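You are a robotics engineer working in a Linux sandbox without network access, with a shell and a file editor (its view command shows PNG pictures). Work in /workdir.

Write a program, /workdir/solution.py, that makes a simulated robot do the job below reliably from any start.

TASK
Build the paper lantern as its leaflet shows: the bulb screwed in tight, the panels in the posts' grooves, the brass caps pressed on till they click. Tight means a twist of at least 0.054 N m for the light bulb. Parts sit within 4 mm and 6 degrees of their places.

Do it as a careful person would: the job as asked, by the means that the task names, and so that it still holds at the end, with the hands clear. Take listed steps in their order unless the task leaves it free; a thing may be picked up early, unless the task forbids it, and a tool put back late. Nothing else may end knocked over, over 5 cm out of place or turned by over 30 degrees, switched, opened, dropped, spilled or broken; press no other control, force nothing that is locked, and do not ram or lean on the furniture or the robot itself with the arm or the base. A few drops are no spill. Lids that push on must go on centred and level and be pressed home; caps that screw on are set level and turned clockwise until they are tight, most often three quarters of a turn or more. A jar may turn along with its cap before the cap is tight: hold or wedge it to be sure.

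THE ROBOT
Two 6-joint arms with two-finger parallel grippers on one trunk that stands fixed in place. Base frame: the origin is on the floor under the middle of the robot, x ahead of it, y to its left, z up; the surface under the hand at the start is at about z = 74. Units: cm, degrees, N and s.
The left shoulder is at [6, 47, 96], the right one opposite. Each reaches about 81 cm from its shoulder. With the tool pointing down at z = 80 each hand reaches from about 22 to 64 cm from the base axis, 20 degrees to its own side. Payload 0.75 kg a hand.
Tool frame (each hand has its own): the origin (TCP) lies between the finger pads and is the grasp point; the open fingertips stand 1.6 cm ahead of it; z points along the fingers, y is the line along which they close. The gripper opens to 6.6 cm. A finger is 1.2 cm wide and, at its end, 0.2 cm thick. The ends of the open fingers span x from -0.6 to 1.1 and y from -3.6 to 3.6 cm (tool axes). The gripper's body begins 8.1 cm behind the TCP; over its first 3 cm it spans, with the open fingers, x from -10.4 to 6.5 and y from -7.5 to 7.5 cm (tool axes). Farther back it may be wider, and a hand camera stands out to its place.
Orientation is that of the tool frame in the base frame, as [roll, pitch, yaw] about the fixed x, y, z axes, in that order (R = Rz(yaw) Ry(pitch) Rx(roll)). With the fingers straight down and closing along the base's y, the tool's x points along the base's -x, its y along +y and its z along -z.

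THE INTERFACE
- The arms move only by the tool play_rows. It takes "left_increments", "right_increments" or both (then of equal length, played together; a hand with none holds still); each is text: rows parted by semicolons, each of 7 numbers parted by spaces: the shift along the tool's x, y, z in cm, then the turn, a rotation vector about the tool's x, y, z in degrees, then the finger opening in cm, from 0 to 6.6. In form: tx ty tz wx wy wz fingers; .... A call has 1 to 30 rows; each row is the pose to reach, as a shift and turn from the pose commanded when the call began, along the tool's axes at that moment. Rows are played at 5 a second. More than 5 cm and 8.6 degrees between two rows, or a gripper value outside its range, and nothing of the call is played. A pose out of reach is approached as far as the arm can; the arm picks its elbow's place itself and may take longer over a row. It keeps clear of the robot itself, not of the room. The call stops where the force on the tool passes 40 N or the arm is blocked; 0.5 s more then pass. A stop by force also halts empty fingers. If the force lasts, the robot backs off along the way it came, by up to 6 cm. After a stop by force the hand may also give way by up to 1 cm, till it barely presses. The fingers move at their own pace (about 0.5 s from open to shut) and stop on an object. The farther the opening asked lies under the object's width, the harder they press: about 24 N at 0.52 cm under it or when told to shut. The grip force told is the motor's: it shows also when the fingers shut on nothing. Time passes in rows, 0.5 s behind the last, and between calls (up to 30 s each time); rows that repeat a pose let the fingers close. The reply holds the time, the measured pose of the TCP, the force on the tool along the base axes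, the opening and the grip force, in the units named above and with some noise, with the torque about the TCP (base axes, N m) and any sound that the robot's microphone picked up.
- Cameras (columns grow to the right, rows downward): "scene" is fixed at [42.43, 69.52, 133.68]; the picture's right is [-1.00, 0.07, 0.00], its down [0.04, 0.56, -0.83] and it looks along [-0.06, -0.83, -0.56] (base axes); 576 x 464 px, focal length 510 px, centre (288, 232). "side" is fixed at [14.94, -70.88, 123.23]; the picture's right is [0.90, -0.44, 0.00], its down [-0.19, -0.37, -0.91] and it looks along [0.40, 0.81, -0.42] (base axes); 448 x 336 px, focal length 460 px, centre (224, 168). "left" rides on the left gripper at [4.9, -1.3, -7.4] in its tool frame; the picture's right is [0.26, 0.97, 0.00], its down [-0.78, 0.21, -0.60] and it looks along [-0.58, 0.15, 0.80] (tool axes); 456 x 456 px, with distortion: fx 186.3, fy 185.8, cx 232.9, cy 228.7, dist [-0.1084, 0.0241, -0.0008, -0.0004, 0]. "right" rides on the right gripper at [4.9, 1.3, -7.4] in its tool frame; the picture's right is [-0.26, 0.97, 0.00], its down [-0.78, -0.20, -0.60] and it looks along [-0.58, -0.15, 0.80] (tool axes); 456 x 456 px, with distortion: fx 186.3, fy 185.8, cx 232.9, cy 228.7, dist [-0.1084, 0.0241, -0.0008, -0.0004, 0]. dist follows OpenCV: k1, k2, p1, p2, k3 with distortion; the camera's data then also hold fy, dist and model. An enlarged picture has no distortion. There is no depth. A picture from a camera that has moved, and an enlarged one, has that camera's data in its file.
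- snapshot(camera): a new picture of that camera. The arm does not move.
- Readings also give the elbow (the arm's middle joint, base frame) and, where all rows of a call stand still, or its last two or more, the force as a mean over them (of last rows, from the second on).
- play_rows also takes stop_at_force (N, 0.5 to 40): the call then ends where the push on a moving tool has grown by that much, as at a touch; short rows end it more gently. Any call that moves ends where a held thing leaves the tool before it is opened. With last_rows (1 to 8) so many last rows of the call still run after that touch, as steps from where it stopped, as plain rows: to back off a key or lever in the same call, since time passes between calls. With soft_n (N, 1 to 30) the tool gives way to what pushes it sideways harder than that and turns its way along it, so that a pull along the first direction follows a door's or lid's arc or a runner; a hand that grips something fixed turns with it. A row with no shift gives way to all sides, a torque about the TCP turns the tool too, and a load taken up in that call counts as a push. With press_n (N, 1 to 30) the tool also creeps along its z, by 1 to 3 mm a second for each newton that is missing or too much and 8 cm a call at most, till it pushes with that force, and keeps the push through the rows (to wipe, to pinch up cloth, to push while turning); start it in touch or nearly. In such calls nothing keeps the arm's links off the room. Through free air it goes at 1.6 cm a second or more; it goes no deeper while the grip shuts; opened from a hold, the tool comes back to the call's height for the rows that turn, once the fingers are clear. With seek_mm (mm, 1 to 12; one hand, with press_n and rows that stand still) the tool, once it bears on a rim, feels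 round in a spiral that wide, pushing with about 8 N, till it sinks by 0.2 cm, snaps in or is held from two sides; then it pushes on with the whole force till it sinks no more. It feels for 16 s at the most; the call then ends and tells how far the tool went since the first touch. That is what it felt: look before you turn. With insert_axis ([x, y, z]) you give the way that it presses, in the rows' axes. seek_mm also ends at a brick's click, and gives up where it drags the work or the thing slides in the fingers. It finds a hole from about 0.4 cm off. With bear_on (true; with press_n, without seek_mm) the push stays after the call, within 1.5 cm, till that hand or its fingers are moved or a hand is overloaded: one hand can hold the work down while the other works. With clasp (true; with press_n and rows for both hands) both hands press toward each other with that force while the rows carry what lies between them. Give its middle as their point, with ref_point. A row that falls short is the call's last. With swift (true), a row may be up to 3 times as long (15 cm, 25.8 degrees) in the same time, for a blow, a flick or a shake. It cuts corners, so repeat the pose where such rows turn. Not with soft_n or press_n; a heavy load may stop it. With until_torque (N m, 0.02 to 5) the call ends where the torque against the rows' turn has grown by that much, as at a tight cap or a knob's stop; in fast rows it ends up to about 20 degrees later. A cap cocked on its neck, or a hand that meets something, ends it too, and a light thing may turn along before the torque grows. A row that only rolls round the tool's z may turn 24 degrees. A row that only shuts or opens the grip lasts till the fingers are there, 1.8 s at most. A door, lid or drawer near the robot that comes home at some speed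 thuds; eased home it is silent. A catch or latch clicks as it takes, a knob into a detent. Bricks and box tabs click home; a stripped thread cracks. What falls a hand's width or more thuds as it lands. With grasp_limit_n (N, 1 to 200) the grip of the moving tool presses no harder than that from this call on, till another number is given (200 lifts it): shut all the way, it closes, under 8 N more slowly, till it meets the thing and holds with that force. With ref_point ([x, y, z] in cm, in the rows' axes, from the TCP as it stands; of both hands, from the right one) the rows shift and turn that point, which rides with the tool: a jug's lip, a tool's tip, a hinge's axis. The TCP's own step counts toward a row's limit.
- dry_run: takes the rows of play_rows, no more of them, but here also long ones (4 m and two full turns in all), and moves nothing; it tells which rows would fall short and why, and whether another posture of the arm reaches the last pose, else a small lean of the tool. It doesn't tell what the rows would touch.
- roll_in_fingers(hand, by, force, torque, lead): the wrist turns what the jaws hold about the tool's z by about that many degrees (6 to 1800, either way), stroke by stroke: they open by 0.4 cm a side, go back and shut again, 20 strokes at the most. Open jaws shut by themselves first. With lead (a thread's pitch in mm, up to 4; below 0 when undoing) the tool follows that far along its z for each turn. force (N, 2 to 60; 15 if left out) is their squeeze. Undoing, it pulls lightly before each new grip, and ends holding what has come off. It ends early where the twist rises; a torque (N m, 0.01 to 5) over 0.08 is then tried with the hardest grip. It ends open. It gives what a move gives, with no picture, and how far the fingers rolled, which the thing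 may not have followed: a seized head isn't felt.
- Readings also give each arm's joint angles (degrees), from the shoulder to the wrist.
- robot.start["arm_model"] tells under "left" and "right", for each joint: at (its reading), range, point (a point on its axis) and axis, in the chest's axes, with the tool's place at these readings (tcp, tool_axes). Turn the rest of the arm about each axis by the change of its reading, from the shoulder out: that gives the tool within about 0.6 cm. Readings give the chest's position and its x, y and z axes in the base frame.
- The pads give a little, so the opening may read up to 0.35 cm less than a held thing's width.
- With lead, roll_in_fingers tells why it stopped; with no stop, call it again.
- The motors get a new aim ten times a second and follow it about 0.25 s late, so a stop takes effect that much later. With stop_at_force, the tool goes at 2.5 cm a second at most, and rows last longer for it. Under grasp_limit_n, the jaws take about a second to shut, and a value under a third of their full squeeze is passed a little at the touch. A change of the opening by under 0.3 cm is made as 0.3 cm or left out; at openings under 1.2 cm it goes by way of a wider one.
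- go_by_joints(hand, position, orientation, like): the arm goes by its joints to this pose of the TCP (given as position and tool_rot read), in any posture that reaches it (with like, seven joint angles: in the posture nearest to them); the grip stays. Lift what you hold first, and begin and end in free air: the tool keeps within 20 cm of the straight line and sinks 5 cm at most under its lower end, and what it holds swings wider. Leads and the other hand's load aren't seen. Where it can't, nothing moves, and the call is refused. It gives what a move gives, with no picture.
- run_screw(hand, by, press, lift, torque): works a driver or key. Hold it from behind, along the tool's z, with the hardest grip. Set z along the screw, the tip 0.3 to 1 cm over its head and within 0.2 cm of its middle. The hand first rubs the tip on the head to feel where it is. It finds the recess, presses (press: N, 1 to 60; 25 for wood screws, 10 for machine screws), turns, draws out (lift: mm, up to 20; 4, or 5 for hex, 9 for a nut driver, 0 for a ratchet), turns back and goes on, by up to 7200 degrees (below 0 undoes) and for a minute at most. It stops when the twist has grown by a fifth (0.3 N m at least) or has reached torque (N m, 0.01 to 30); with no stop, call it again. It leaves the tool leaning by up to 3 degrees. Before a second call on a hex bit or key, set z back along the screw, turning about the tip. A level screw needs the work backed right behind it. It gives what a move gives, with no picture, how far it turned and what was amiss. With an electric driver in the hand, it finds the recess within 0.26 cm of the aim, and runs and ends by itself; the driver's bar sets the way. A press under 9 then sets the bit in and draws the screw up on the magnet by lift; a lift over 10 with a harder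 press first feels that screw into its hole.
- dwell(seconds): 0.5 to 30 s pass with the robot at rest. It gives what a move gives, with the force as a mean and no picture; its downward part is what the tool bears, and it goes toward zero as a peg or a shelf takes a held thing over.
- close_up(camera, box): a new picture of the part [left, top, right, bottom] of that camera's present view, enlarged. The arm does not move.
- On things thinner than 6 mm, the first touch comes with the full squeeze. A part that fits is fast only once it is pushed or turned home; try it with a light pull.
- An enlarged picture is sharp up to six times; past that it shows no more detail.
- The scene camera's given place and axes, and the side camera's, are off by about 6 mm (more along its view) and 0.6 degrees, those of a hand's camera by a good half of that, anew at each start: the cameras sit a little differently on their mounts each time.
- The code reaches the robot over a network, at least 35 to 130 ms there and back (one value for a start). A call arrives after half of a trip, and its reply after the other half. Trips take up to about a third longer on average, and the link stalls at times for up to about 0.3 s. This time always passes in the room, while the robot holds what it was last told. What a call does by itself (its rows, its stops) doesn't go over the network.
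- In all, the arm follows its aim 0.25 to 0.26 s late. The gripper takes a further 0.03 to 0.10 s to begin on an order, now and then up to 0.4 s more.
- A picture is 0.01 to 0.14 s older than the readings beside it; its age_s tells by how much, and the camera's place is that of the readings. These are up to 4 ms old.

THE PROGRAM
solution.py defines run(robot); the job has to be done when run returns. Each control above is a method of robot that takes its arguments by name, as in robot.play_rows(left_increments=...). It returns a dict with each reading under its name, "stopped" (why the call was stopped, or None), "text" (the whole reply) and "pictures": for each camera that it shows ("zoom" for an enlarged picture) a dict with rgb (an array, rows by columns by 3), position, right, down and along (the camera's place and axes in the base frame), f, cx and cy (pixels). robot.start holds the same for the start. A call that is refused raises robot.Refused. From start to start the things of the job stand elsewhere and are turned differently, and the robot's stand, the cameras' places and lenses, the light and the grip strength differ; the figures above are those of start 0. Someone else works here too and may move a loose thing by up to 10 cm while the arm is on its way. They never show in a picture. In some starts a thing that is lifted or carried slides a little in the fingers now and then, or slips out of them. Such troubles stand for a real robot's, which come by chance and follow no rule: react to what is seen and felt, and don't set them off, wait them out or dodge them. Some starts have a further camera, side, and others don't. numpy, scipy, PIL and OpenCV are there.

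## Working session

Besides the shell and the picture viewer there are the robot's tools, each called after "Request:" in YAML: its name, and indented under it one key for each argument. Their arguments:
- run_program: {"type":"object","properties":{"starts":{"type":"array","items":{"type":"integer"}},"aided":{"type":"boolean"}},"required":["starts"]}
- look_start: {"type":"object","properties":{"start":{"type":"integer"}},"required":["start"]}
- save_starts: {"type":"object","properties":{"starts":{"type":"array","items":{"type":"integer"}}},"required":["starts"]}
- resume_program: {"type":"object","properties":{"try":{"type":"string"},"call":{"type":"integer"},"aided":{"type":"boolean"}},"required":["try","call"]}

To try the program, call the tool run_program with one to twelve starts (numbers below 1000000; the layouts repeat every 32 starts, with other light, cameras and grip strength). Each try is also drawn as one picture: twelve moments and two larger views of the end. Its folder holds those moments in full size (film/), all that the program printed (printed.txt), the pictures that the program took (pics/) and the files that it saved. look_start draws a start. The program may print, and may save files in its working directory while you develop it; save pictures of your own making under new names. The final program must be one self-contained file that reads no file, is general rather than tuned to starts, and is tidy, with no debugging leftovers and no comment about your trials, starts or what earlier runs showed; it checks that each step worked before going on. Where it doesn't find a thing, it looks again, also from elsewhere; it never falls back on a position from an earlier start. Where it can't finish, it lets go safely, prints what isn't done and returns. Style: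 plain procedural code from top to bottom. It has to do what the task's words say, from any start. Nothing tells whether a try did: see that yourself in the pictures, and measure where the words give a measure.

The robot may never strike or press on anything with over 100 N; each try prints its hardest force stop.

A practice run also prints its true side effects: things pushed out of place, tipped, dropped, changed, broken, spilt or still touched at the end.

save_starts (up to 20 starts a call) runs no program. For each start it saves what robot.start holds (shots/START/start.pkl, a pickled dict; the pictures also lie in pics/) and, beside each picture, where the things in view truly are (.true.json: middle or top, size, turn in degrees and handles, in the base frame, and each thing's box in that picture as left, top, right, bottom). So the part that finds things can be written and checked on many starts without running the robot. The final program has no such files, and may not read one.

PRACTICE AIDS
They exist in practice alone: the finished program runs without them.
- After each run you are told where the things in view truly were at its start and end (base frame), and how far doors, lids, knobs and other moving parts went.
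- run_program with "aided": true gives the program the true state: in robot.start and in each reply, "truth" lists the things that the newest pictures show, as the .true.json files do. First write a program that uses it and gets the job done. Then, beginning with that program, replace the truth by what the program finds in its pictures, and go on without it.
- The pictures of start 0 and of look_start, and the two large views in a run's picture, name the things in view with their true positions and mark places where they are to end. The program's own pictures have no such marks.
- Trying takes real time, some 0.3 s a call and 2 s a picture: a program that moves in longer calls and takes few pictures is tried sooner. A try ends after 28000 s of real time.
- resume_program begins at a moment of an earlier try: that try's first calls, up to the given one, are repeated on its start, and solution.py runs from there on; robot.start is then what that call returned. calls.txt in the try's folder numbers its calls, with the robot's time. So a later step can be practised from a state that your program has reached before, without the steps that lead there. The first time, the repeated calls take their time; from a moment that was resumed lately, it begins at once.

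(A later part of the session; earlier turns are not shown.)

```bash
cd /workdir && wc -l src/*.py dev/*.py && cat src/a_geometry.py src/b_shapes.py
```

```text
   169 src/a_geometry.py
   147 src/b_shapes.py
   231 src/c_edges.py
   166 src/d_estimate.py
   215 src/e_motion.py
   136 src/f_looking.py
   224 src/g_finding.py
   148 dev/a_geometry_old.py
   225 dev/c_edges_old.py
    50 dev/dims.py
    53 dev/e1.py
    51 dev/harness.py
    75 dev/kin0.py
     5 dev/lib.py
    64 dev/shapes0.py
    10 dev/t1.py
    13 dev/t2.py
    14 dev/t3.py
    32 dev/t4.py
    46 dev/t5.py
    16 dev/t6.py
    19 dev/t7.py
    17 dev/t_detect.py
    54 dev/tools.py
    27 dev/v0.py
  2207 total
"""Builds the paper lantern: bulb, posts, panels, top frame, caps.

Lengths are in cm and angles in radians unless a name says otherwise. Poses are 4 x 4 matrices, or
stacks of them; a twist is a shift followed by a rotation vector. All that is known about the arms,
the cameras and the parts is kept in one dict, the cell.
"""
import itertools

import cv2
import numpy as np
from scipy.sparse.csgraph import dijkstra
from scipy.spatial import cKDTree
from scipy.spatial.transform import Rotation

DEG = np.pi / 180
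TABLE = 74.0
HANDS = ("left", "right")
OTHER = {"left": "right", "right": "left"}
X, Y, Z = np.eye(3)


# ---------------------------------------------------------------- poses

def shift(x, y, z):
    pose = np.zeros(np.broadcast(x, y, z).shape + (4, 4)) + np.eye(4)
    pose[..., 0, 3], pose[..., 1, 3], pose[..., 2, 3] = x, y, z
    return pose


def turn_about(axis, angle):
    pose = np.zeros(np.shape(angle) + (4, 4)) + np.eye(4)
    a, b = (axis + 1) % 3, (axis + 2) % 3
    pose[..., a, a] = pose[..., b, b] = np.cos(angle)
    pose[..., b, a], pose[..., a, b] = np.sin(angle), -np.sin(angle)
    return pose


def turn_x(angle):
    return turn_about(0, angle)


def turn_y(angle):
    return turn_about(1, angle)


def turn_z(angle):
    return turn_about(2, angle)


def inverse(pose):
    result = np.zeros_like(pose)
    result[..., :3, :3] = np.swapaxes(pose[..., :3, :3], -1, -2)
    result[..., :3, 3:] = -result[..., :3, :3] @ pose[..., :3, 3:]
    result[..., 3, 3] = 1
    return result


def apply(pose, points):
    """The points, given in the axes of a pose, in those of its parent; a stack of poses takes rows of points."""
    points = np.asarray(points, float)
    origin = pose[..., None, :3, 3] if pose.ndim > 2 and points.ndim > 1 else pose[..., :3, 3]
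    return points @ np.swapaxes(pose[..., :3, :3], -1, -2) + origin


def from_twist(twist):
    pose = np.eye(4)
    pose[:3, :3] = cv2.Rodrigues(np.array(twist[3:], float))[0]
    pose[:3, 3] = twist[:3]
    return pose


def to_twist(pose):
    rot = pose[:3, :3]
    axis = np.array([rot[2, 1] - rot[1, 2], rot[0, 2] - rot[2, 0], rot[1, 0] - rot[0, 1]]) / 2
    sine, cosine = np.linalg.norm(axis), (np.trace(rot) - 1) / 2
    if sine < 1e-3 and cosine < 0:
        return np.r_[pose[:3, 3], cv2.Rodrigues(rot)[0].ravel()]
    return np.r_[pose[:3, 3], axis * np.arctan2(sine, cosine) / max(sine, 1e-12)]


def adjoint(pose):
    """Carries a twist from the pose's own axes to its parent's."""
    x, y, z = pose[:3, 3]
    result = np.zeros((6, 6))
    result[:3, :3] = result[3:, 3:] = pose[:3, :3]
    result[:3, 3:] = np.array([[0, -z, y], [z, 0, -x], [-y, x, 0]]) @ pose[:3, :3]
    return result


def unit(vectors):
    return vectors / np.maximum(np.linalg.norm(vectors, axis=-1, keepdims=True), 1e-12)


def wrap(angle, period=2 * np.pi):
    return (angle + period / 2) % period - period / 2


def heading(vector):
    return np.arctan2(vector[..., 1], vector[..., 0])


def combinations(*values):
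    """One flat array for each list of values; together they hold every combination."""
    return [grid.ravel() for grid in np.meshgrid(*values, indexing="ij")]


def flat_pose(x, y, yaw, z=TABLE):
    return shift(x, y, z) @ turn_z(yaw)


def tool_turn(azimuth, lean):
    """Fingers down, their tips leaning toward the azimuth. A lean over zero has the hand camera on the low side."""
    return turn_z(azimuth) @ turn_y(np.pi - lean)


def between(start, end, parts):
    """Poses on the straight way from one pose to another."""
    twist = to_twist(inverse(start) @ end)
    return np.array([start @ from_twist(twist * part) for part in parts])


# ---------------------------------------------------------------- the arms' joints

SHOULDER = {"left": shift(6, 47, 96), "right": shift(6, -47, 96)}
JOINT_SIGN = {"left": np.array([-1, 1, 1, -1, 1, -1]), "right": np.ones(6)}
JOINT_RANGE = DEG * np.array([[-150, -80, 31, -140, 14, -170], [150, 67, 165, 140, 120, 170]])
ELBOW, FOREARM, HAND_LENGTH = np.array([5.955, 0, 30.0]), 30.0, 19.975


def link_poses(shoulder, q):
    """The frames of the six joints, then that of the tool."""
    waist = shoulder @ turn_z(q[..., 0])
    upper = waist @ turn_y(q[..., 1])
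    elbow = upper @ shift(*ELBOW) @ turn_y(q[..., 2])
    fore = elbow @ shift(0, 0, FOREARM) @ turn_z(q[..., 3])
    wrist = fore @ turn_y(q[..., 4])
    roll = wrist @ turn_z(q[..., 5])
    return waist, upper, elbow, fore, wrist, roll, roll @ shift(0, 0, HAND_LENGTH)


def forward(shoulder, q):
    return link_poses(shoulder, q)[6]


def joint_twists(links):
    """Columns: the twist of each joint in the base frame."""
    axes = np.array([link[:3, k] for link, k in zip(links, (2, 1, 1, 2, 1, 2))])
    points = np.array([link[:3, 3] for link in links[:6]])
    return np.c_[np.cross(points, axes), axes].T


def posture(shoulder, pose):
    """The joint angles for a tool pose, elbow up and wrist bent forward. Out of reach, the arm is straight."""
    pose = inverse(shoulder) @ pose
    wrist = pose[..., :3, 3] - HAND_LENGTH * pose[..., :3, 2]
    upper, crook = np.linalg.norm(ELBOW), np.arctan2(ELBOW[0], ELBOW[2])
    cosine = np.clip(((wrist ** 2).sum(-1) - upper ** 2 - FOREARM ** 2) / (2 * upper * FOREARM), -1, 1)
    bend = np.arccos(cosine)
    waist = heading(wrist)
    pitch = (np.arctan2(np.hypot(wrist[..., 0], wrist[..., 1]), wrist[..., 2])
             - np.arctan2(FOREARM * np.sin(bend), upper + FOREARM * cosine))
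    rot = turn_y(-pitch - bend) @ turn_z(-waist) @ pose
    return np.stack([waist, pitch - crook, bend + crook, np.arctan2(rot[..., 1, 2], rot[..., 0, 2]),
                     np.arccos(np.clip(rot[..., 2, 2], -1, 1)), np.arctan2(rot[..., 2, 1], -rot[..., 2, 0])], -1)


def joint_room(q):
    """How far the joint that is nearest to the end of its range is from that end."""
    return np.minimum(q - JOINT_RANGE[0], JOINT_RANGE[1] - q).min(-1)


# ---------------------------------------------------------------- the shapes of the parts
# A shape has lines (two ends and the normals of the two faces that meet there), perhaps the profile
# of a turned body, and boxes (low and high corner) that it fills. Each part stands on its z = 0.

CORNERS = np.array([(1, 1), (-1, 1), (-1, -1), (1, -1)])
PITCH = 5.44
BASE_TOP, HOLE_FLOOR, SOCKET_TOP = 2.8, 0.8, 4.78
POST_SHOULDER, POST_TIP = 15.48, 17.6
PANEL_HALF, PANEL_HEIGHT = 4.9, 13.4
PLATE, HANDLE_LOW, HANDLE_TOP = 1.0, 3.22, 4.63
POST_TOP = HOLE_FLOOR + POST_SHOULDER


def outline(points, normal):
    points = np.array(points, float)
    return [(start, end, normal, normal) for start, end in zip(points, np.roll(points, -1, 0))]


def circle(x, y, z, radius, normal=Z):
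    angles = np.arange(20) * np.pi / 10
    return outline([(x + 1.008 * radius * np.cos(a), y + 1.008 * radius * np.sin(a), z) for a in angles], normal)


def prism(points, low, high):
    """The edges of an upright prism whose cross-section runs anticlockwise."""
    points = np.c_[points, np.zeros(len(points))]
    ends = np.roll(points, -1, 0)
    normals = unit(np.cross(ends - points, Z))
    lines = []
    for start, end, normal, before in zip(points, ends, normals, np.roll(normals, 1, 0)):
        lines.append((start + high * Z, end + high * Z, normal, Z))
        lines.append((start + low * Z, end + low * Z, normal, -Z))
        if np.cross(before, normal)[2] > 0:
            lines.append((start + low * Z, start + high * Z, before, normal))
    return lines


def block(x, y, low, high):
    return (-x, -y, low), (x, y, high)


def make_shape(lines, solid, profile=None, more_boxes=()):
    return {"lines": np.array(lines, float).reshape(-1, 4, 3), "solid": np.array(solid, float).reshape(-1, 2, 3),
            "profile": None if profile is None else np.array(profile, float),
            "boxes": np.array(list(solid) + list(more_boxes), float).reshape(-1, 2, 3)}


def base_shape():
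    lines = prism(7.0 * CORNERS, 0.035, 2.71) + circle(0, 0, SOCKET_TOP, 0.935)
    for corner in CORNERS:
        lines += outline(np.c_[PITCH * corner + 0.84 * CORNERS, [BASE_TOP] * 4], Z)
    socket = [(1.59, BASE_TOP), (1.59, SOCKET_TOP - 0.05), (0.9, SOCKET_TOP - 0.05)]
    return make_shape(lines, [block(7, 7, 0, BASE_TOP - 0.03)], socket, [block(1.5, 1.5, BASE_TOP, SOCKET_TOP)])


def post_shape():
    """The grooves face the post's own +x and +y."""
    half = [(0.8, -0.8), (0.8, -0.303), (0.4, -0.303), (0.4, 0.303), (0.8, 0.303)]
    section = half + [(0.8, 0.8)] + [(y, x) for x, y in half[::-1]] + [(-0.8, -0.8)]
    pin = [(0.355, POST_SHOULDER), (0.355, 17.1), (0.164, POST_TIP), (0, POST_TIP)]
    return make_shape(prism(section, 0, POST_SHOULDER), [block(0.8, 0.8, 0, POST_SHOULDER)], pin,
                      [block(0.33, 0.33, POST_SHOULDER, POST_TIP)])


def panel_shape():
    """The panel's own x runs along its width."""
    lines = prism(CORNERS * (PANEL_HALF, 0.25), 0, PANEL_HEIGHT)
    window = np.array([(4.23 * a, 0, PANEL_HEIGHT / 2 + 6.02 * b) for a, b in CORNERS])
    for start, end in zip(window, np.roll(window, -1, 0)):
        inward = unit(np.cross(end - start, Y))
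        lines.append((start, end, inward, inward))
    lines += outline(window + 0.25 * Y, Y) + outline(window - 0.25 * Y, -Y)
    return make_shape(lines, [], None, [block(PANEL_HALF, 0.25, 0, PANEL_HEIGHT)])


def frame_shape():
    """The handle runs along the frame's own x."""
    lines = prism(6.7 * CORNERS, 0, PLATE) + prism(4.125 * CORNERS[::-1], 0, PLATE)
    lines += prism(CORNERS * (5.74, 0.61), HANDLE_LOW, HANDLE_TOP)
    boxes = [block(5.74, 0.61, HANDLE_LOW, HANDLE_TOP)]
    for a, b in CORNERS:
        lines += circle(PITCH * a, PITCH * b, PLATE, 0.425) + circle(PITCH * a, PITCH * b, 0, 0.425, -Z)
    for low, high in ((4.125, 6.7), (-6.7, -4.125)):
        boxes += [((low, -6.7, 0), (high, 6.7, PLATE)), ((-6.7, low, 0), (6.7, high, PLATE)),
                  ((0.9 * (low + high) / 2 - 0.6, -0.5, PLATE), (0.9 * (low + high) / 2 + 0.6, 0.5, HANDLE_LOW))]
    return make_shape(lines, boxes)


def cap_shape():
    profile = [(0, 0), (0.76, 0), (0.85, 0.09), (0.85, 1.19), (0.6, 1.39), (0.85, 1.85), (0.62, 2.34), (0.05, 2.71),
               (0, 2.71)]
    return make_shape(circle(0, 0, 0, 0.49, -Z), [], profile, [block(0.8, 0.8, 0, 2.6)])


def bulb_shape():
    profile = [(0, 0), (0.3, 0.07), (0.62, 0.3), (0.78, 0.55), (0.78, 1.76), (1.14, 1.76), (1.29, 2.3), (1.47, 3.63),
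               (1.74, 4.87), (1.74, 5.84), (1.25, 6.9), (0.45, 7.33), (0, 7.38)]
    return make_shape([], [], profile, [block(0.75, 0.75, 0, 1.76), block(1.35, 1.35, 1.76, 3.6),
                                        block(1.65, 1.65, 3.6, 7.2)])


SHAPES = {"base": base_shape(), "post": post_shape(), "panel": panel_shape(), "frame": frame_shape(),
          "cap": cap_shape(), "bulb": bulb_shape(),
          "post rack": make_shape([], [block(2.05, 10.6, 0, 2.2)]),
          "panel rack": make_shape([], [block(8.1, 5.5, 0, 0.4), block(7.2, 4.0, 0.4, 2.5)])}


def kind_of(name):
    return name.rstrip("0123456789 ")


def shape_of(name):
    return SHAPES[kind_of(name)]


# ---------------------------------------------------------------- the shape of an arm

FINGER_TIP = 1.55
HAND_BODY = np.array([((-2.5, -7.5, -11.2), (3.2, 7.5, -8.1)), ((-3, -3, -18), (3.5, 3, -11.2)),
                      ((-10.8, -2.6, -15), (-2.5, 2.6, -9))])
CAMERA_STALK = np.array([((3.2, 0.1, -10), (6.3, 2.5, -6.3))])
ARM_LINKS = {1: [((-2.5, -3.5, 0), (2.5, 3.5, 30)), ((-2.5, -3.5, 27), (9, 3.5, 33))],
             2: [((-2.6, -3.3, 0), (2.6, 3.3, 30))], 4: [((-2.8, -3, -2.5), (2.8, 3, 4))]}


def mirrored(boxes):
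    return np.sort(boxes * (1, -1, 1), axis=1)


def finger_boxes(opening, slices=(0, 0.5, 1.2, 2.4, 4.2, 9.7)):
    """Both fingers as steps: they widen and thicken from the tip back."""
    finger = np.array([((-0.3 - 0.31 * taper, opening / 2, FINGER_TIP - back),
                        (0.9 + 0.34 * taper, opening / 2 + 0.2 + 0.33 * taper, FINGER_TIP - front))
                       for front, back, taper in zip(slices, slices[1:], np.minimum(slices[1:], 6.6))])
    return np.concatenate([finger, mirrored(finger)])


def body_boxes(hand):
    return np.concatenate([HAND_BODY, CAMERA_STALK if hand == "right" else mirrored(CAMERA_STALK)])


def arm_bodies(hand, links, opening):
    """The arm as bodies: each a pose with the boxes that it carries."""
    return ([(links[k], np.array(boxes, float)) for k, boxes in ARM_LINKS.items()]
            + [(links[6], body_boxes(hand)), (links[6], finger_boxes(opening))])
```

```bash
cd /workdir && cat src/c_edges.py src/d_estimate.py
```

```text
# ---------------------------------------------------------------- matching a shape to the edges in a picture

BINS = 8
GAMMA = 2.0


def to_pixels(view, points):
    """Pixels of points that are given in the camera's axes."""
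    flat = points[..., :2] / np.maximum(points[..., 2:], 0.5)
    if view["dist"] is not None:
        squared = np.minimum((flat ** 2).sum(-1, keepdims=True), 5.0)
        flat = flat * (1 + view["dist"][0] * squared + view["dist"][1] * squared ** 2)
    return flat * view["focal"] + view["centre"]


def inside_picture(view, points, border=3):
    pixels = to_pixels(view, points)
    return (points[..., 2] > 1.5) & ((pixels > border) & (pixels < view["size"] - 1 - border)).all(-1)


def find_edges(view):
    """Adds the picture's edge points, and for each direction the distance to the nearest of them."""
    light = (view["rgb"].astype(np.float32) + 6) ** GAMMA
    grey = light.mean(2)
    layers = [cv2.GaussianBlur(grey, (0, 0), 0.8),
              cv2.GaussianBlur(light[..., 0] - light[..., 1], (0, 0), 1.3) * 1.3,
              cv2.GaussianBlur(light[..., 1] - light[..., 2], (0, 0), 1.3) * 0.7]
    gx = np.array([cv2.Scharr(layer, -1, 1, 0) / 32 for layer in layers])
    gy = np.array([cv2.Scharr(layer, -1, 0, 1) / 32 for layer in layers])
    xx, yy, xy = (gx * gx).sum(0), (gy * gy).sum(0), (gx * gy).sum(0)
    strength = np.sqrt((xx + yy + np.hypot(xx - yy, 2 * xy)) / 2)
    angle = np.arctan2(2 * xy, xx - yy) / 2
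    rows, columns = np.indices(grey.shape, np.float32)
    ahead, behind = (cv2.remap(strength, columns + s * np.cos(angle), rows + s * np.sin(angle), cv2.INTER_LINEAR,
                               borderMode=cv2.BORDER_REPLICATE) for s in (1, -1))
    contrast = strength / (2 * GAMMA * cv2.GaussianBlur(grey, (0, 0), 1.2) ** (1 - 0.5 / GAMMA))
    around = cv2.dilate(contrast, np.ones((7, 7), np.uint8))
    floor = max(0.07, 2.6 * np.percentile(contrast[::3, ::3], 35))
    ridge = (strength >= ahead) & (strength > behind) & (contrast > floor) & (contrast > 0.25 * around)
    _, labels, stats, _ = cv2.connectedComponentsWithStats(ridge.astype(np.uint8))
    ridge &= stats[labels, cv2.CC_STAT_AREA] >= 7
    offset = ((ahead - behind)[ridge] / (2 * (2 * strength - ahead - behind)[ridge] + 1e-6))
    across = angle[ridge]
    view["edge points"] = np.c_[columns[ridge] + offset * np.cos(across), rows[ridge] + offset * np.sin(across)]
    view["edge tree"] = cKDTree(np.c_[view["edge points"], 2.5 * np.cos(2 * across), 2.5 * np.sin(2 * across)])
    view["edge angle"] = across
    view["distance"] = np.array([
        cv2.distanceTransform((~(ridge & (np.abs(wrap(angle - k * np.pi / BINS, np.pi)) < 19 * DEG))).astype(np.uint8),
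                              cv2.DIST_L2, 3) for k in range(BINS)])


def turned_lines(profile, eye):
    """The outline of a body of revolution about z, as seen from the eye."""
    step = np.diff(profile, axis=0)
    normal = unit(np.c_[step[:, 1], -step[:, 0]])
    reach, bearing = np.hypot(eye[0], eye[1]) + 1e-9, heading(eye)
    level = normal[:, 0] * profile[:-1, 0] - normal[:, 1] * (eye[2] - profile[:-1, 1])
    cosine = level / np.where(np.abs(normal[:, 0]) < 1e-6, 1e-9, normal[:, 0] * reach)
    lines, seen = [], []
    for side in (1, -1):
        angle = bearing + side * np.arccos(np.clip(cosine, -1, 1))
        ends = [np.c_[p[:, 0] * np.cos(angle), p[:, 0] * np.sin(angle), p[:, 1]] for p in (profile[:-1], profile[1:])]
        lines.append(np.stack(ends, 1))
        seen.append(np.abs(cosine) < 1)
    angles = np.arange(25) * np.pi / 12
    middle = angles[:-1] + np.pi / 24
    facing = normal[:, :1] * reach * np.cos(middle - bearing) > level[:, None]
    for k in range(1, len(profile) - 1):
        radius = profile[k, 0] * 1.005
        rim = np.c_[radius * np.cos(angles), radius * np.sin(angles), np.full(25, profile[k, 1])]
        lines.append(np.stack([rim[:-1], rim[1:]], 1))
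        convex = normal[k - 1, 0] * normal[k, 1] > normal[k - 1, 1] * normal[k, 0]
        crease = normal[k - 1] @ normal[k] < 0.5
        seen.append(convex & ((facing[k - 1] != facing[k]) | (crease & facing[k])))
    return np.concatenate(lines), np.concatenate(seen)


def shape_lines(shape, eye):
    """All lines of a shape, and which of them face the eye."""
    lines = shape["lines"]
    sight = unit(eye - lines[:, 0])
    seen = np.maximum((sight * lines[:, 2]).sum(1), (sight * lines[:, 3]).sum(1)) > 0.04
    if shape["profile"] is None:
        return lines[:, :2], seen
    more, more_seen = turned_lines(shape["profile"], eye)
    return np.concatenate([lines[:, :2], more]), np.r_[seen, more_seen]


def blocked(points, eye, boxes):
    """Which points lie behind or in one of the boxes (low and high corners), seen from the eye."""
    if len(boxes) == 0 or len(points) == 0:
        return np.zeros(len(points), bool)
    ray = eye - points
    ray = np.where(np.abs(ray) < 1e-9, 1e-9, ray)[:, None]
    low, high = (boxes[:, 0] - points[:, None]) / ray, (boxes[:, 1] - points[:, None]) / ray
    enter, leave = np.minimum(low, high).max(2), np.maximum(low, high).min(2)
    return ((enter < leave) & (leave > 0) & (enter < 1)).any(1)


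def edge_samples(view, shape, pose, screens):
    """Points on the lines of a shape (its pose in the camera's axes) that should show in the picture.

    Screens are the things that may stand in front: each a pose in the shape's axes and its boxes.
    """
    eye = inverse(pose)[:3, 3]
    lines, seen = shape_lines(shape, eye)
    index = np.flatnonzero(seen)
    ends = to_pixels(view, apply(pose, lines[index]))
    length = np.linalg.norm(ends[:, 1] - ends[:, 0], axis=1)
    counts = np.clip(np.round(length / 4), length > 1.2, 400).astype(int)
    line = np.repeat(index, counts)
    part = (np.arange(len(line)) - np.repeat(np.cumsum(counts) - counts, counts) + 0.5) / np.repeat(counts, counts)
    points = lines[line, 0] + part[:, None] * (lines[line, 1] - lines[line, 0])
    keep = inside_picture(view, apply(pose, points))
    points, line = points[keep], line[keep]
    keep = ~blocked(points, eye, shape["solid"] + np.array([[0.06], [-0.06]]))
    if shape["profile"] is not None:
        radius, height = shape["profile"].T
        probes = points[:, None] + unit(eye - points)[:, None] * np.geomspace(0.15, 12, 24)[:, None]
        limit = np.interp(probes[..., 2], height, radius, left=0, right=0)
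        keep &= ~(np.hypot(probes[..., 0], probes[..., 1]) < limit - 0.05).any(1)
    for screen, boxes in screens:
        back = inverse(screen)
        keep &= ~blocked(apply(back, points), apply(back, eye), boxes)
    points, line = points[keep], line[keep]
    return points, unit(lines[line, 1] - lines[line, 0]), line


def sample_motion(view, pose, points, tangents):
    """The samples' pixels, the direction across their lines, and how the pixels move with a twist of the shape."""
    seen = apply(pose, points)
    pixels = to_pixels(view, seen)
    slope = np.stack([to_pixels(view, seen + 1e-3 * pose[:3, k]) - pixels for k in range(3)], 2) * 1e3
    along = unit((slope @ tangents[:, :, None])[..., 0])
    motion = np.concatenate([slope, np.cross(points[:, None], slope)], 2)
    return pixels, np.c_[-along[:, 1], along[:, 0]], motion


def edge_gaps(view, pixels, normals, places):
    """For each row of places (the samples' pixels under one guess), the distances to edges that run the same way."""
    bins = np.round(np.arctan2(normals[:, 1], normals[:, 0]) * BINS / np.pi).astype(int) % BINS
    width, height = view["size"]
    columns, rows = (places[..., 0] + 0.5).astype(np.int32), (places[..., 1] + 0.5).astype(np.int32)
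    outside = (columns < 0) | (columns >= width) | (rows < 0) | (rows >= height)
    index = (bins * height + np.clip(rows, 0, height - 1)) * width + np.clip(columns, 0, width - 1)
    return np.where(outside, 50, view["distance"].ravel()[index])


def search_twists(view, pixels, normals, motion, spread, count=4):
    """The few twists, within the spread (a covariance), that lay the samples best on the edges."""
    rng = np.random.default_rng(0)
    pick = np.linspace(0, len(pixels) - 1, min(len(pixels), 140)).astype(int)
    pixels, normals, motion = pixels[pick], normals[pick], motion[pick]
    root = np.linalg.cholesky(spread)
    _, sizes, modes = np.linalg.svd((normals[:, None] @ motion)[:, 0] @ root, full_matrices=False)
    sizes = sizes / np.sqrt(len(pick)) + 1e-6
    basis = root @ modes.T
    moves = (motion @ basis).reshape(-1, 6).T.astype(np.float32)
    scale = 1.5
    while np.prod(np.maximum(1, 3.5 * sizes / scale)) > 3000:
        scale *= 1.15
    guesses = rng.normal(size=(3000, 6)) * np.where(sizes > 0.4 * scale, 1.3, 0.3)
    guesses[0] = 0
    while True:
        places = pixels + (guesses.astype(np.float32) @ moves).reshape(len(guesses), -1, 2)
        gaps = np.minimum(edge_gaps(view, pixels, normals, places) / (1.5 * scale), 1)
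        order = np.argsort(gaps.mean(1) + 0.005 * (guesses ** 2).sum(1))[:600]
        best = []
        while len(order) and len(best) < (count if scale < 1.6 else 30):
            best.append(guesses[order[0]])
            order = order[np.linalg.norm((guesses[order] - best[-1]) * sizes, axis=1) > max(scale, 2.0)]
        if scale < 1.6:
            return [basis @ guess for guess in best]
        noise = rng.normal(size=(len(best), 1500 // len(best), 6)) * np.minimum(0.6, 0.45 * scale / sizes)
        noise[:, 0] = 0
        guesses = (np.array(best)[:, None] + noise).reshape(-1, 6)
        scale = max(1.5, scale * 0.62)


def pixels_per_cm(view, pose, points):
    return view["focal"][0] / np.median(apply(pose, points)[:, 2])


def sample_variance(view, pose, samples):
    """The samples of one line share most of their error, so many of them tell little more than a few."""
    points, _, line = samples
    bias = 0.25 ** 2 + (0.012 * pixels_per_cm(view, pose, points)) ** 2
    return 0.5 ** 2 + bias * np.maximum(np.bincount(line)[line], 6) / 2


def settle_on_edges(view, pose, twist, samples, spread):
    """Refines a twist of the pose. Gives it with the edges' information about it and each sample's misfit."""
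    points, tangents, _ = samples
    weight_of_prior, variance = np.linalg.inv(spread), sample_variance(view, pose, samples)
    for gate in np.array([4.0, 3.0, 2.2, 1.8, 1.6, 1.6]) * max(1, pixels_per_cm(view, pose, points) / 50):
        pixels, normals, motion = sample_motion(view, pose @ from_twist(twist), points, tangents)
        across = np.arctan2(normals[:, 1], normals[:, 0])
        match = view["edge tree"].query(np.c_[pixels, 2.5 * np.cos(2 * across), 2.5 * np.sin(2 * across)])[1]
        gap = view["edge points"][match] - pixels
        misfit = (gap * normals).sum(1)
        alike = (np.abs(wrap(view["edge angle"][match] - across, np.pi)) < 28 * DEG) & (np.hypot(*gap.T) < gate + 1)
        agree = alike * np.maximum(1 - (misfit / gate) ** 2, 0) ** 2
        rows = (normals[:, None] @ motion)[:, 0]
        weights = agree / variance
        information = rows.T @ (rows * weights[:, None])
        twist = twist + np.linalg.solve(information + weight_of_prior,
                                        rows.T @ (weights * misfit) - weight_of_prior @ twist)
    return twist, information, agree, match


def match_shape(view, shape, pose, spread, screens=()):
    """Finds a shape near its expected pose in the camera's axes. Gives None where too little of it is in view."""
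    if "distance" not in view:
        find_edges(view)
    samples = edge_samples(view, shape, pose, screens)
    if len(samples[0]) < 16 or len(view["edge points"]) < 16:
        return None
    fits = []
    for twist in search_twists(view, *sample_motion(view, pose, *samples[:2]), spread):
        twist, _, agree, _ = settle_on_edges(view, pose, twist, samples, spread)
        fits.append((agree.mean() - 0.005 * twist @ np.linalg.solve(spread, twist), twist))
    twist = max(fits, key=lambda fit: fit[0])[1]
    back = inverse(from_twist(twist))
    samples = edge_samples(view, shape, pose @ from_twist(twist), [(back @ s, boxes) for s, boxes in screens])
    if len(samples[0]) < 16:
        return None
    twist, information, agree, match = settle_on_edges(view, pose, twist, samples, spread)
    return {"twist": twist, "information": information, "quality": agree.mean(), "count": len(agree),
            "surprise": twist @ np.linalg.solve(spread, twist), "samples": samples, "agree": agree, "match": match}


# ---------------------------------------------------------------- where things are: one Kalman filter for all
# Each frame (a shoulder, a camera, a part) has a pose on its parent and six places in the covariance.
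# A hand's frame follows from its joints: their readings, a fixed offset and a small passing slack.

SLACK = 0.1 * DEG
JOINT_OFFSETS = DEG * np.array([1.2, 1.0, 0.8, 3.5, 1.5, 1.5])
PICTURE_DOUBT = np.diag([0.008 ** 2] * 3 + [(0.04 * DEG) ** 2] * 3)


def doubt(shifts, turns_deg, axes=np.eye(4)):
    """A covariance of a twist, from standard deviations along and about the given axes."""
    sizes = np.r_[np.ones(3) * shifts, np.ones(3) * turns_deg * DEG]
    return adjoint(axes) @ np.diag(sizes ** 2) @ adjoint(axes).T


def slot(cell, name):
    first = 6 * cell["slots"].setdefault(name, len(cell["slots"]))
    return slice(first, first + 6)


def set_doubt(cell, name, covariance):
    place = slot(cell, name)
    cell["doubt"][place, :] = cell["doubt"][:, place] = 0
    cell["doubt"][place, place] = covariance


def loosen(cell, name, covariance):
    cell["doubt"][slot(cell, name), slot(cell, name)] += covariance


def set_frame(cell, name, pose, covariance, parent=None):
    cell["poses"][name], cell["parents"][name] = pose, parent
    set_doubt(cell, name, covariance)


def forget(cell, name):
    del cell["poses"][name], cell["parents"][name]


def copy_of(cell):
    """A cell that can be changed without changing this one."""
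    return dict(cell, doubt=cell["doubt"].copy(), arms={hand: dict(cell["arms"][hand]) for hand in HANDS},
                **{key: dict(cell[key]) for key in ("poses", "parents", "slots", "angles")})


def parts(cell, *kinds):
    return [name for name in cell["poses"] if kind_of(name) in (kinds or SHAPES)]


def joints(cell, hand):
    return cell["arms"][hand]["read"] + cell["angles"][hand + " offsets"] + cell["angles"][hand + " slack"]


def shoulder(cell, hand):
    return cell["poses"][hand + " shoulder"]


def pose_of(cell, name):
    if name is None:
        return np.eye(4)
    if name in HANDS:
        return forward(shoulder(cell, name), joints(cell, name))
    return pose_of(cell, cell["parents"][name]) @ cell["poses"][name]


def sensitivity(cell, name):
    """How the frame moves, as a twist in the base frame, with each entry of the filter."""
    if name is None:
        return np.zeros((6, len(cell["doubt"])))
    if name in HANDS:
        result = sensitivity(cell, name + " shoulder")
        twists = joint_twists(link_poses(shoulder(cell, name), joints(cell, name)))
        result[:, slot(cell, name + " offsets")] = result[:, slot(cell, name + " slack")] = twists
        return result
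    result = sensitivity(cell, cell["parents"][name])
    result[:, slot(cell, name)] += adjoint(pose_of(cell, name))
    return result


def relation(cell, seen_from, name):
    """The pose of one frame in the axes of another, and its sensitivity as a twist in its own axes."""
    pose = pose_of(cell, name)
    rows = adjoint(inverse(pose)) @ (sensitivity(cell, name) - sensitivity(cell, seen_from))
    return inverse(pose_of(cell, seen_from)) @ pose, rows


def point_doubt(cell, seen_from, name, points):
    """The largest standard deviation of any of the points on one frame against another frame."""
    rows = relation(cell, seen_from, name)[1]
    spread = rows @ cell["doubt"] @ rows.T
    levers = [adjoint(shift(*-np.array(point, float)))[:3] for point in points]
    return np.sqrt(max(np.linalg.eigvalsh(lever @ spread @ lever.T)[-1] for lever in levers))


def absorb(cell, rows, spread, information, twist=np.zeros(6)):
    """Takes in what was learned about a relation: its likeliest twist, and the information gained on it."""
    gain = cell["doubt"] @ rows.T @ np.linalg.inv(spread)
    cell["doubt"] -= gain @ (spread - np.linalg.inv(np.linalg.inv(spread) + information)) @ gain.T
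    step = gain @ twist
    cell["doubt"] = (cell["doubt"] + cell["doubt"].T) / 2 + np.diag((0.04 * step) ** 2)
    if twist.any():
        for name in cell["poses"]:
            cell["poses"][name] = cell["poses"][name] @ from_twist(step[slot(cell, name)])
        for name in cell["angles"]:
            cell["angles"][name] = cell["angles"][name] + step[slot(cell, name)]


def set_reading(cell, hand, read):
    """New joint readings. The farther a joint has turned, the less is known of its slack."""
    arm, place = cell["arms"][hand], slot(cell, hand + " slack")
    kept = np.exp(-np.abs(read - arm["read"]) / (15 * DEG))
    arm["read"] = read
    cell["angles"][hand + " slack"] = cell["angles"][hand + " slack"] * kept
    cell["doubt"][place, :] *= kept[:, None]
    cell["doubt"][:, place] *= kept
    loosen(cell, hand + " slack", np.diag((1 - kept ** 2) * SLACK ** 2))


def read_pose(reply, hand):
    roll, pitch, yaw = np.array(reply[hand + "_tool_rot"]) * DEG
    return shift(*reply[hand + "_position"]) @ turn_z(yaw) @ turn_y(pitch) @ turn_x(roll)


def note(cell, reply):
    """Takes the readings from a reply of the robot."""
    for hand in HANDS:
        set_reading(cell, hand, posture(SHOULDER[hand], read_pose(reply, hand)))
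        cell["arms"][hand].update(width=reply[hand + "_width"], force=np.array(reply[hand + "_force"]))
    return reply


def given_pose(picture):
    pose = shift(*picture["position"])
    left, _, right = np.linalg.svd(np.c_[picture["right"], picture["down"], picture["along"]])
    pose[:3, :3] = left @ right
    return pose


def make_view(camera, picture):
    return {"camera": camera, "rgb": picture["rgb"], "dist": picture.get("dist"),
            "focal": np.array([picture["f"], picture.get("fy", picture["f"])]),
            "centre": np.array([picture["cx"], picture["cy"]]) - 0.5, "size": np.array(picture["rgb"].shape[1::-1])}


def start_cell(robot):
    cell = {"robot": robot, "doubt": np.zeros((216, 216)), "slots": {}, "poses": {}, "parents": {}, "angles": {},
            "arms": {}, "lenses": {}, "scenery": [], "ceiling": [], "random": np.random.default_rng(1)}
    for hand in HANDS:
        read = posture(SHOULDER[hand], read_pose(robot.start, hand))
        cell["arms"][hand] = {"read": read, "aim": read, "opening": 6.6, "holds": None}
        set_frame(cell, hand + " shoulder", SHOULDER[hand], doubt(0.45, 0.6))
        for name, sizes in ((" offsets", JOINT_OFFSETS), (" slack", np.full(6, SLACK))):
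            cell["angles"][hand + name] = np.zeros(6)
            set_doubt(cell, hand + name, np.diag(sizes ** 2))
    for name, picture in robot.start["pictures"].items():
        camera = name + " camera"
        cell["lenses"][camera] = make_view(camera, picture)
        if name in HANDS:
            mount = inverse(read_pose(robot.start, name)) @ given_pose(picture)
            set_frame(cell, camera, mount, doubt((0.35, 0.35, 0.6), 0.35), name)
        else:
            set_frame(cell, camera, given_pose(picture), doubt((0.6, 0.6, 1.3), 0.6))
    note(cell, robot.start)
    return cell
```

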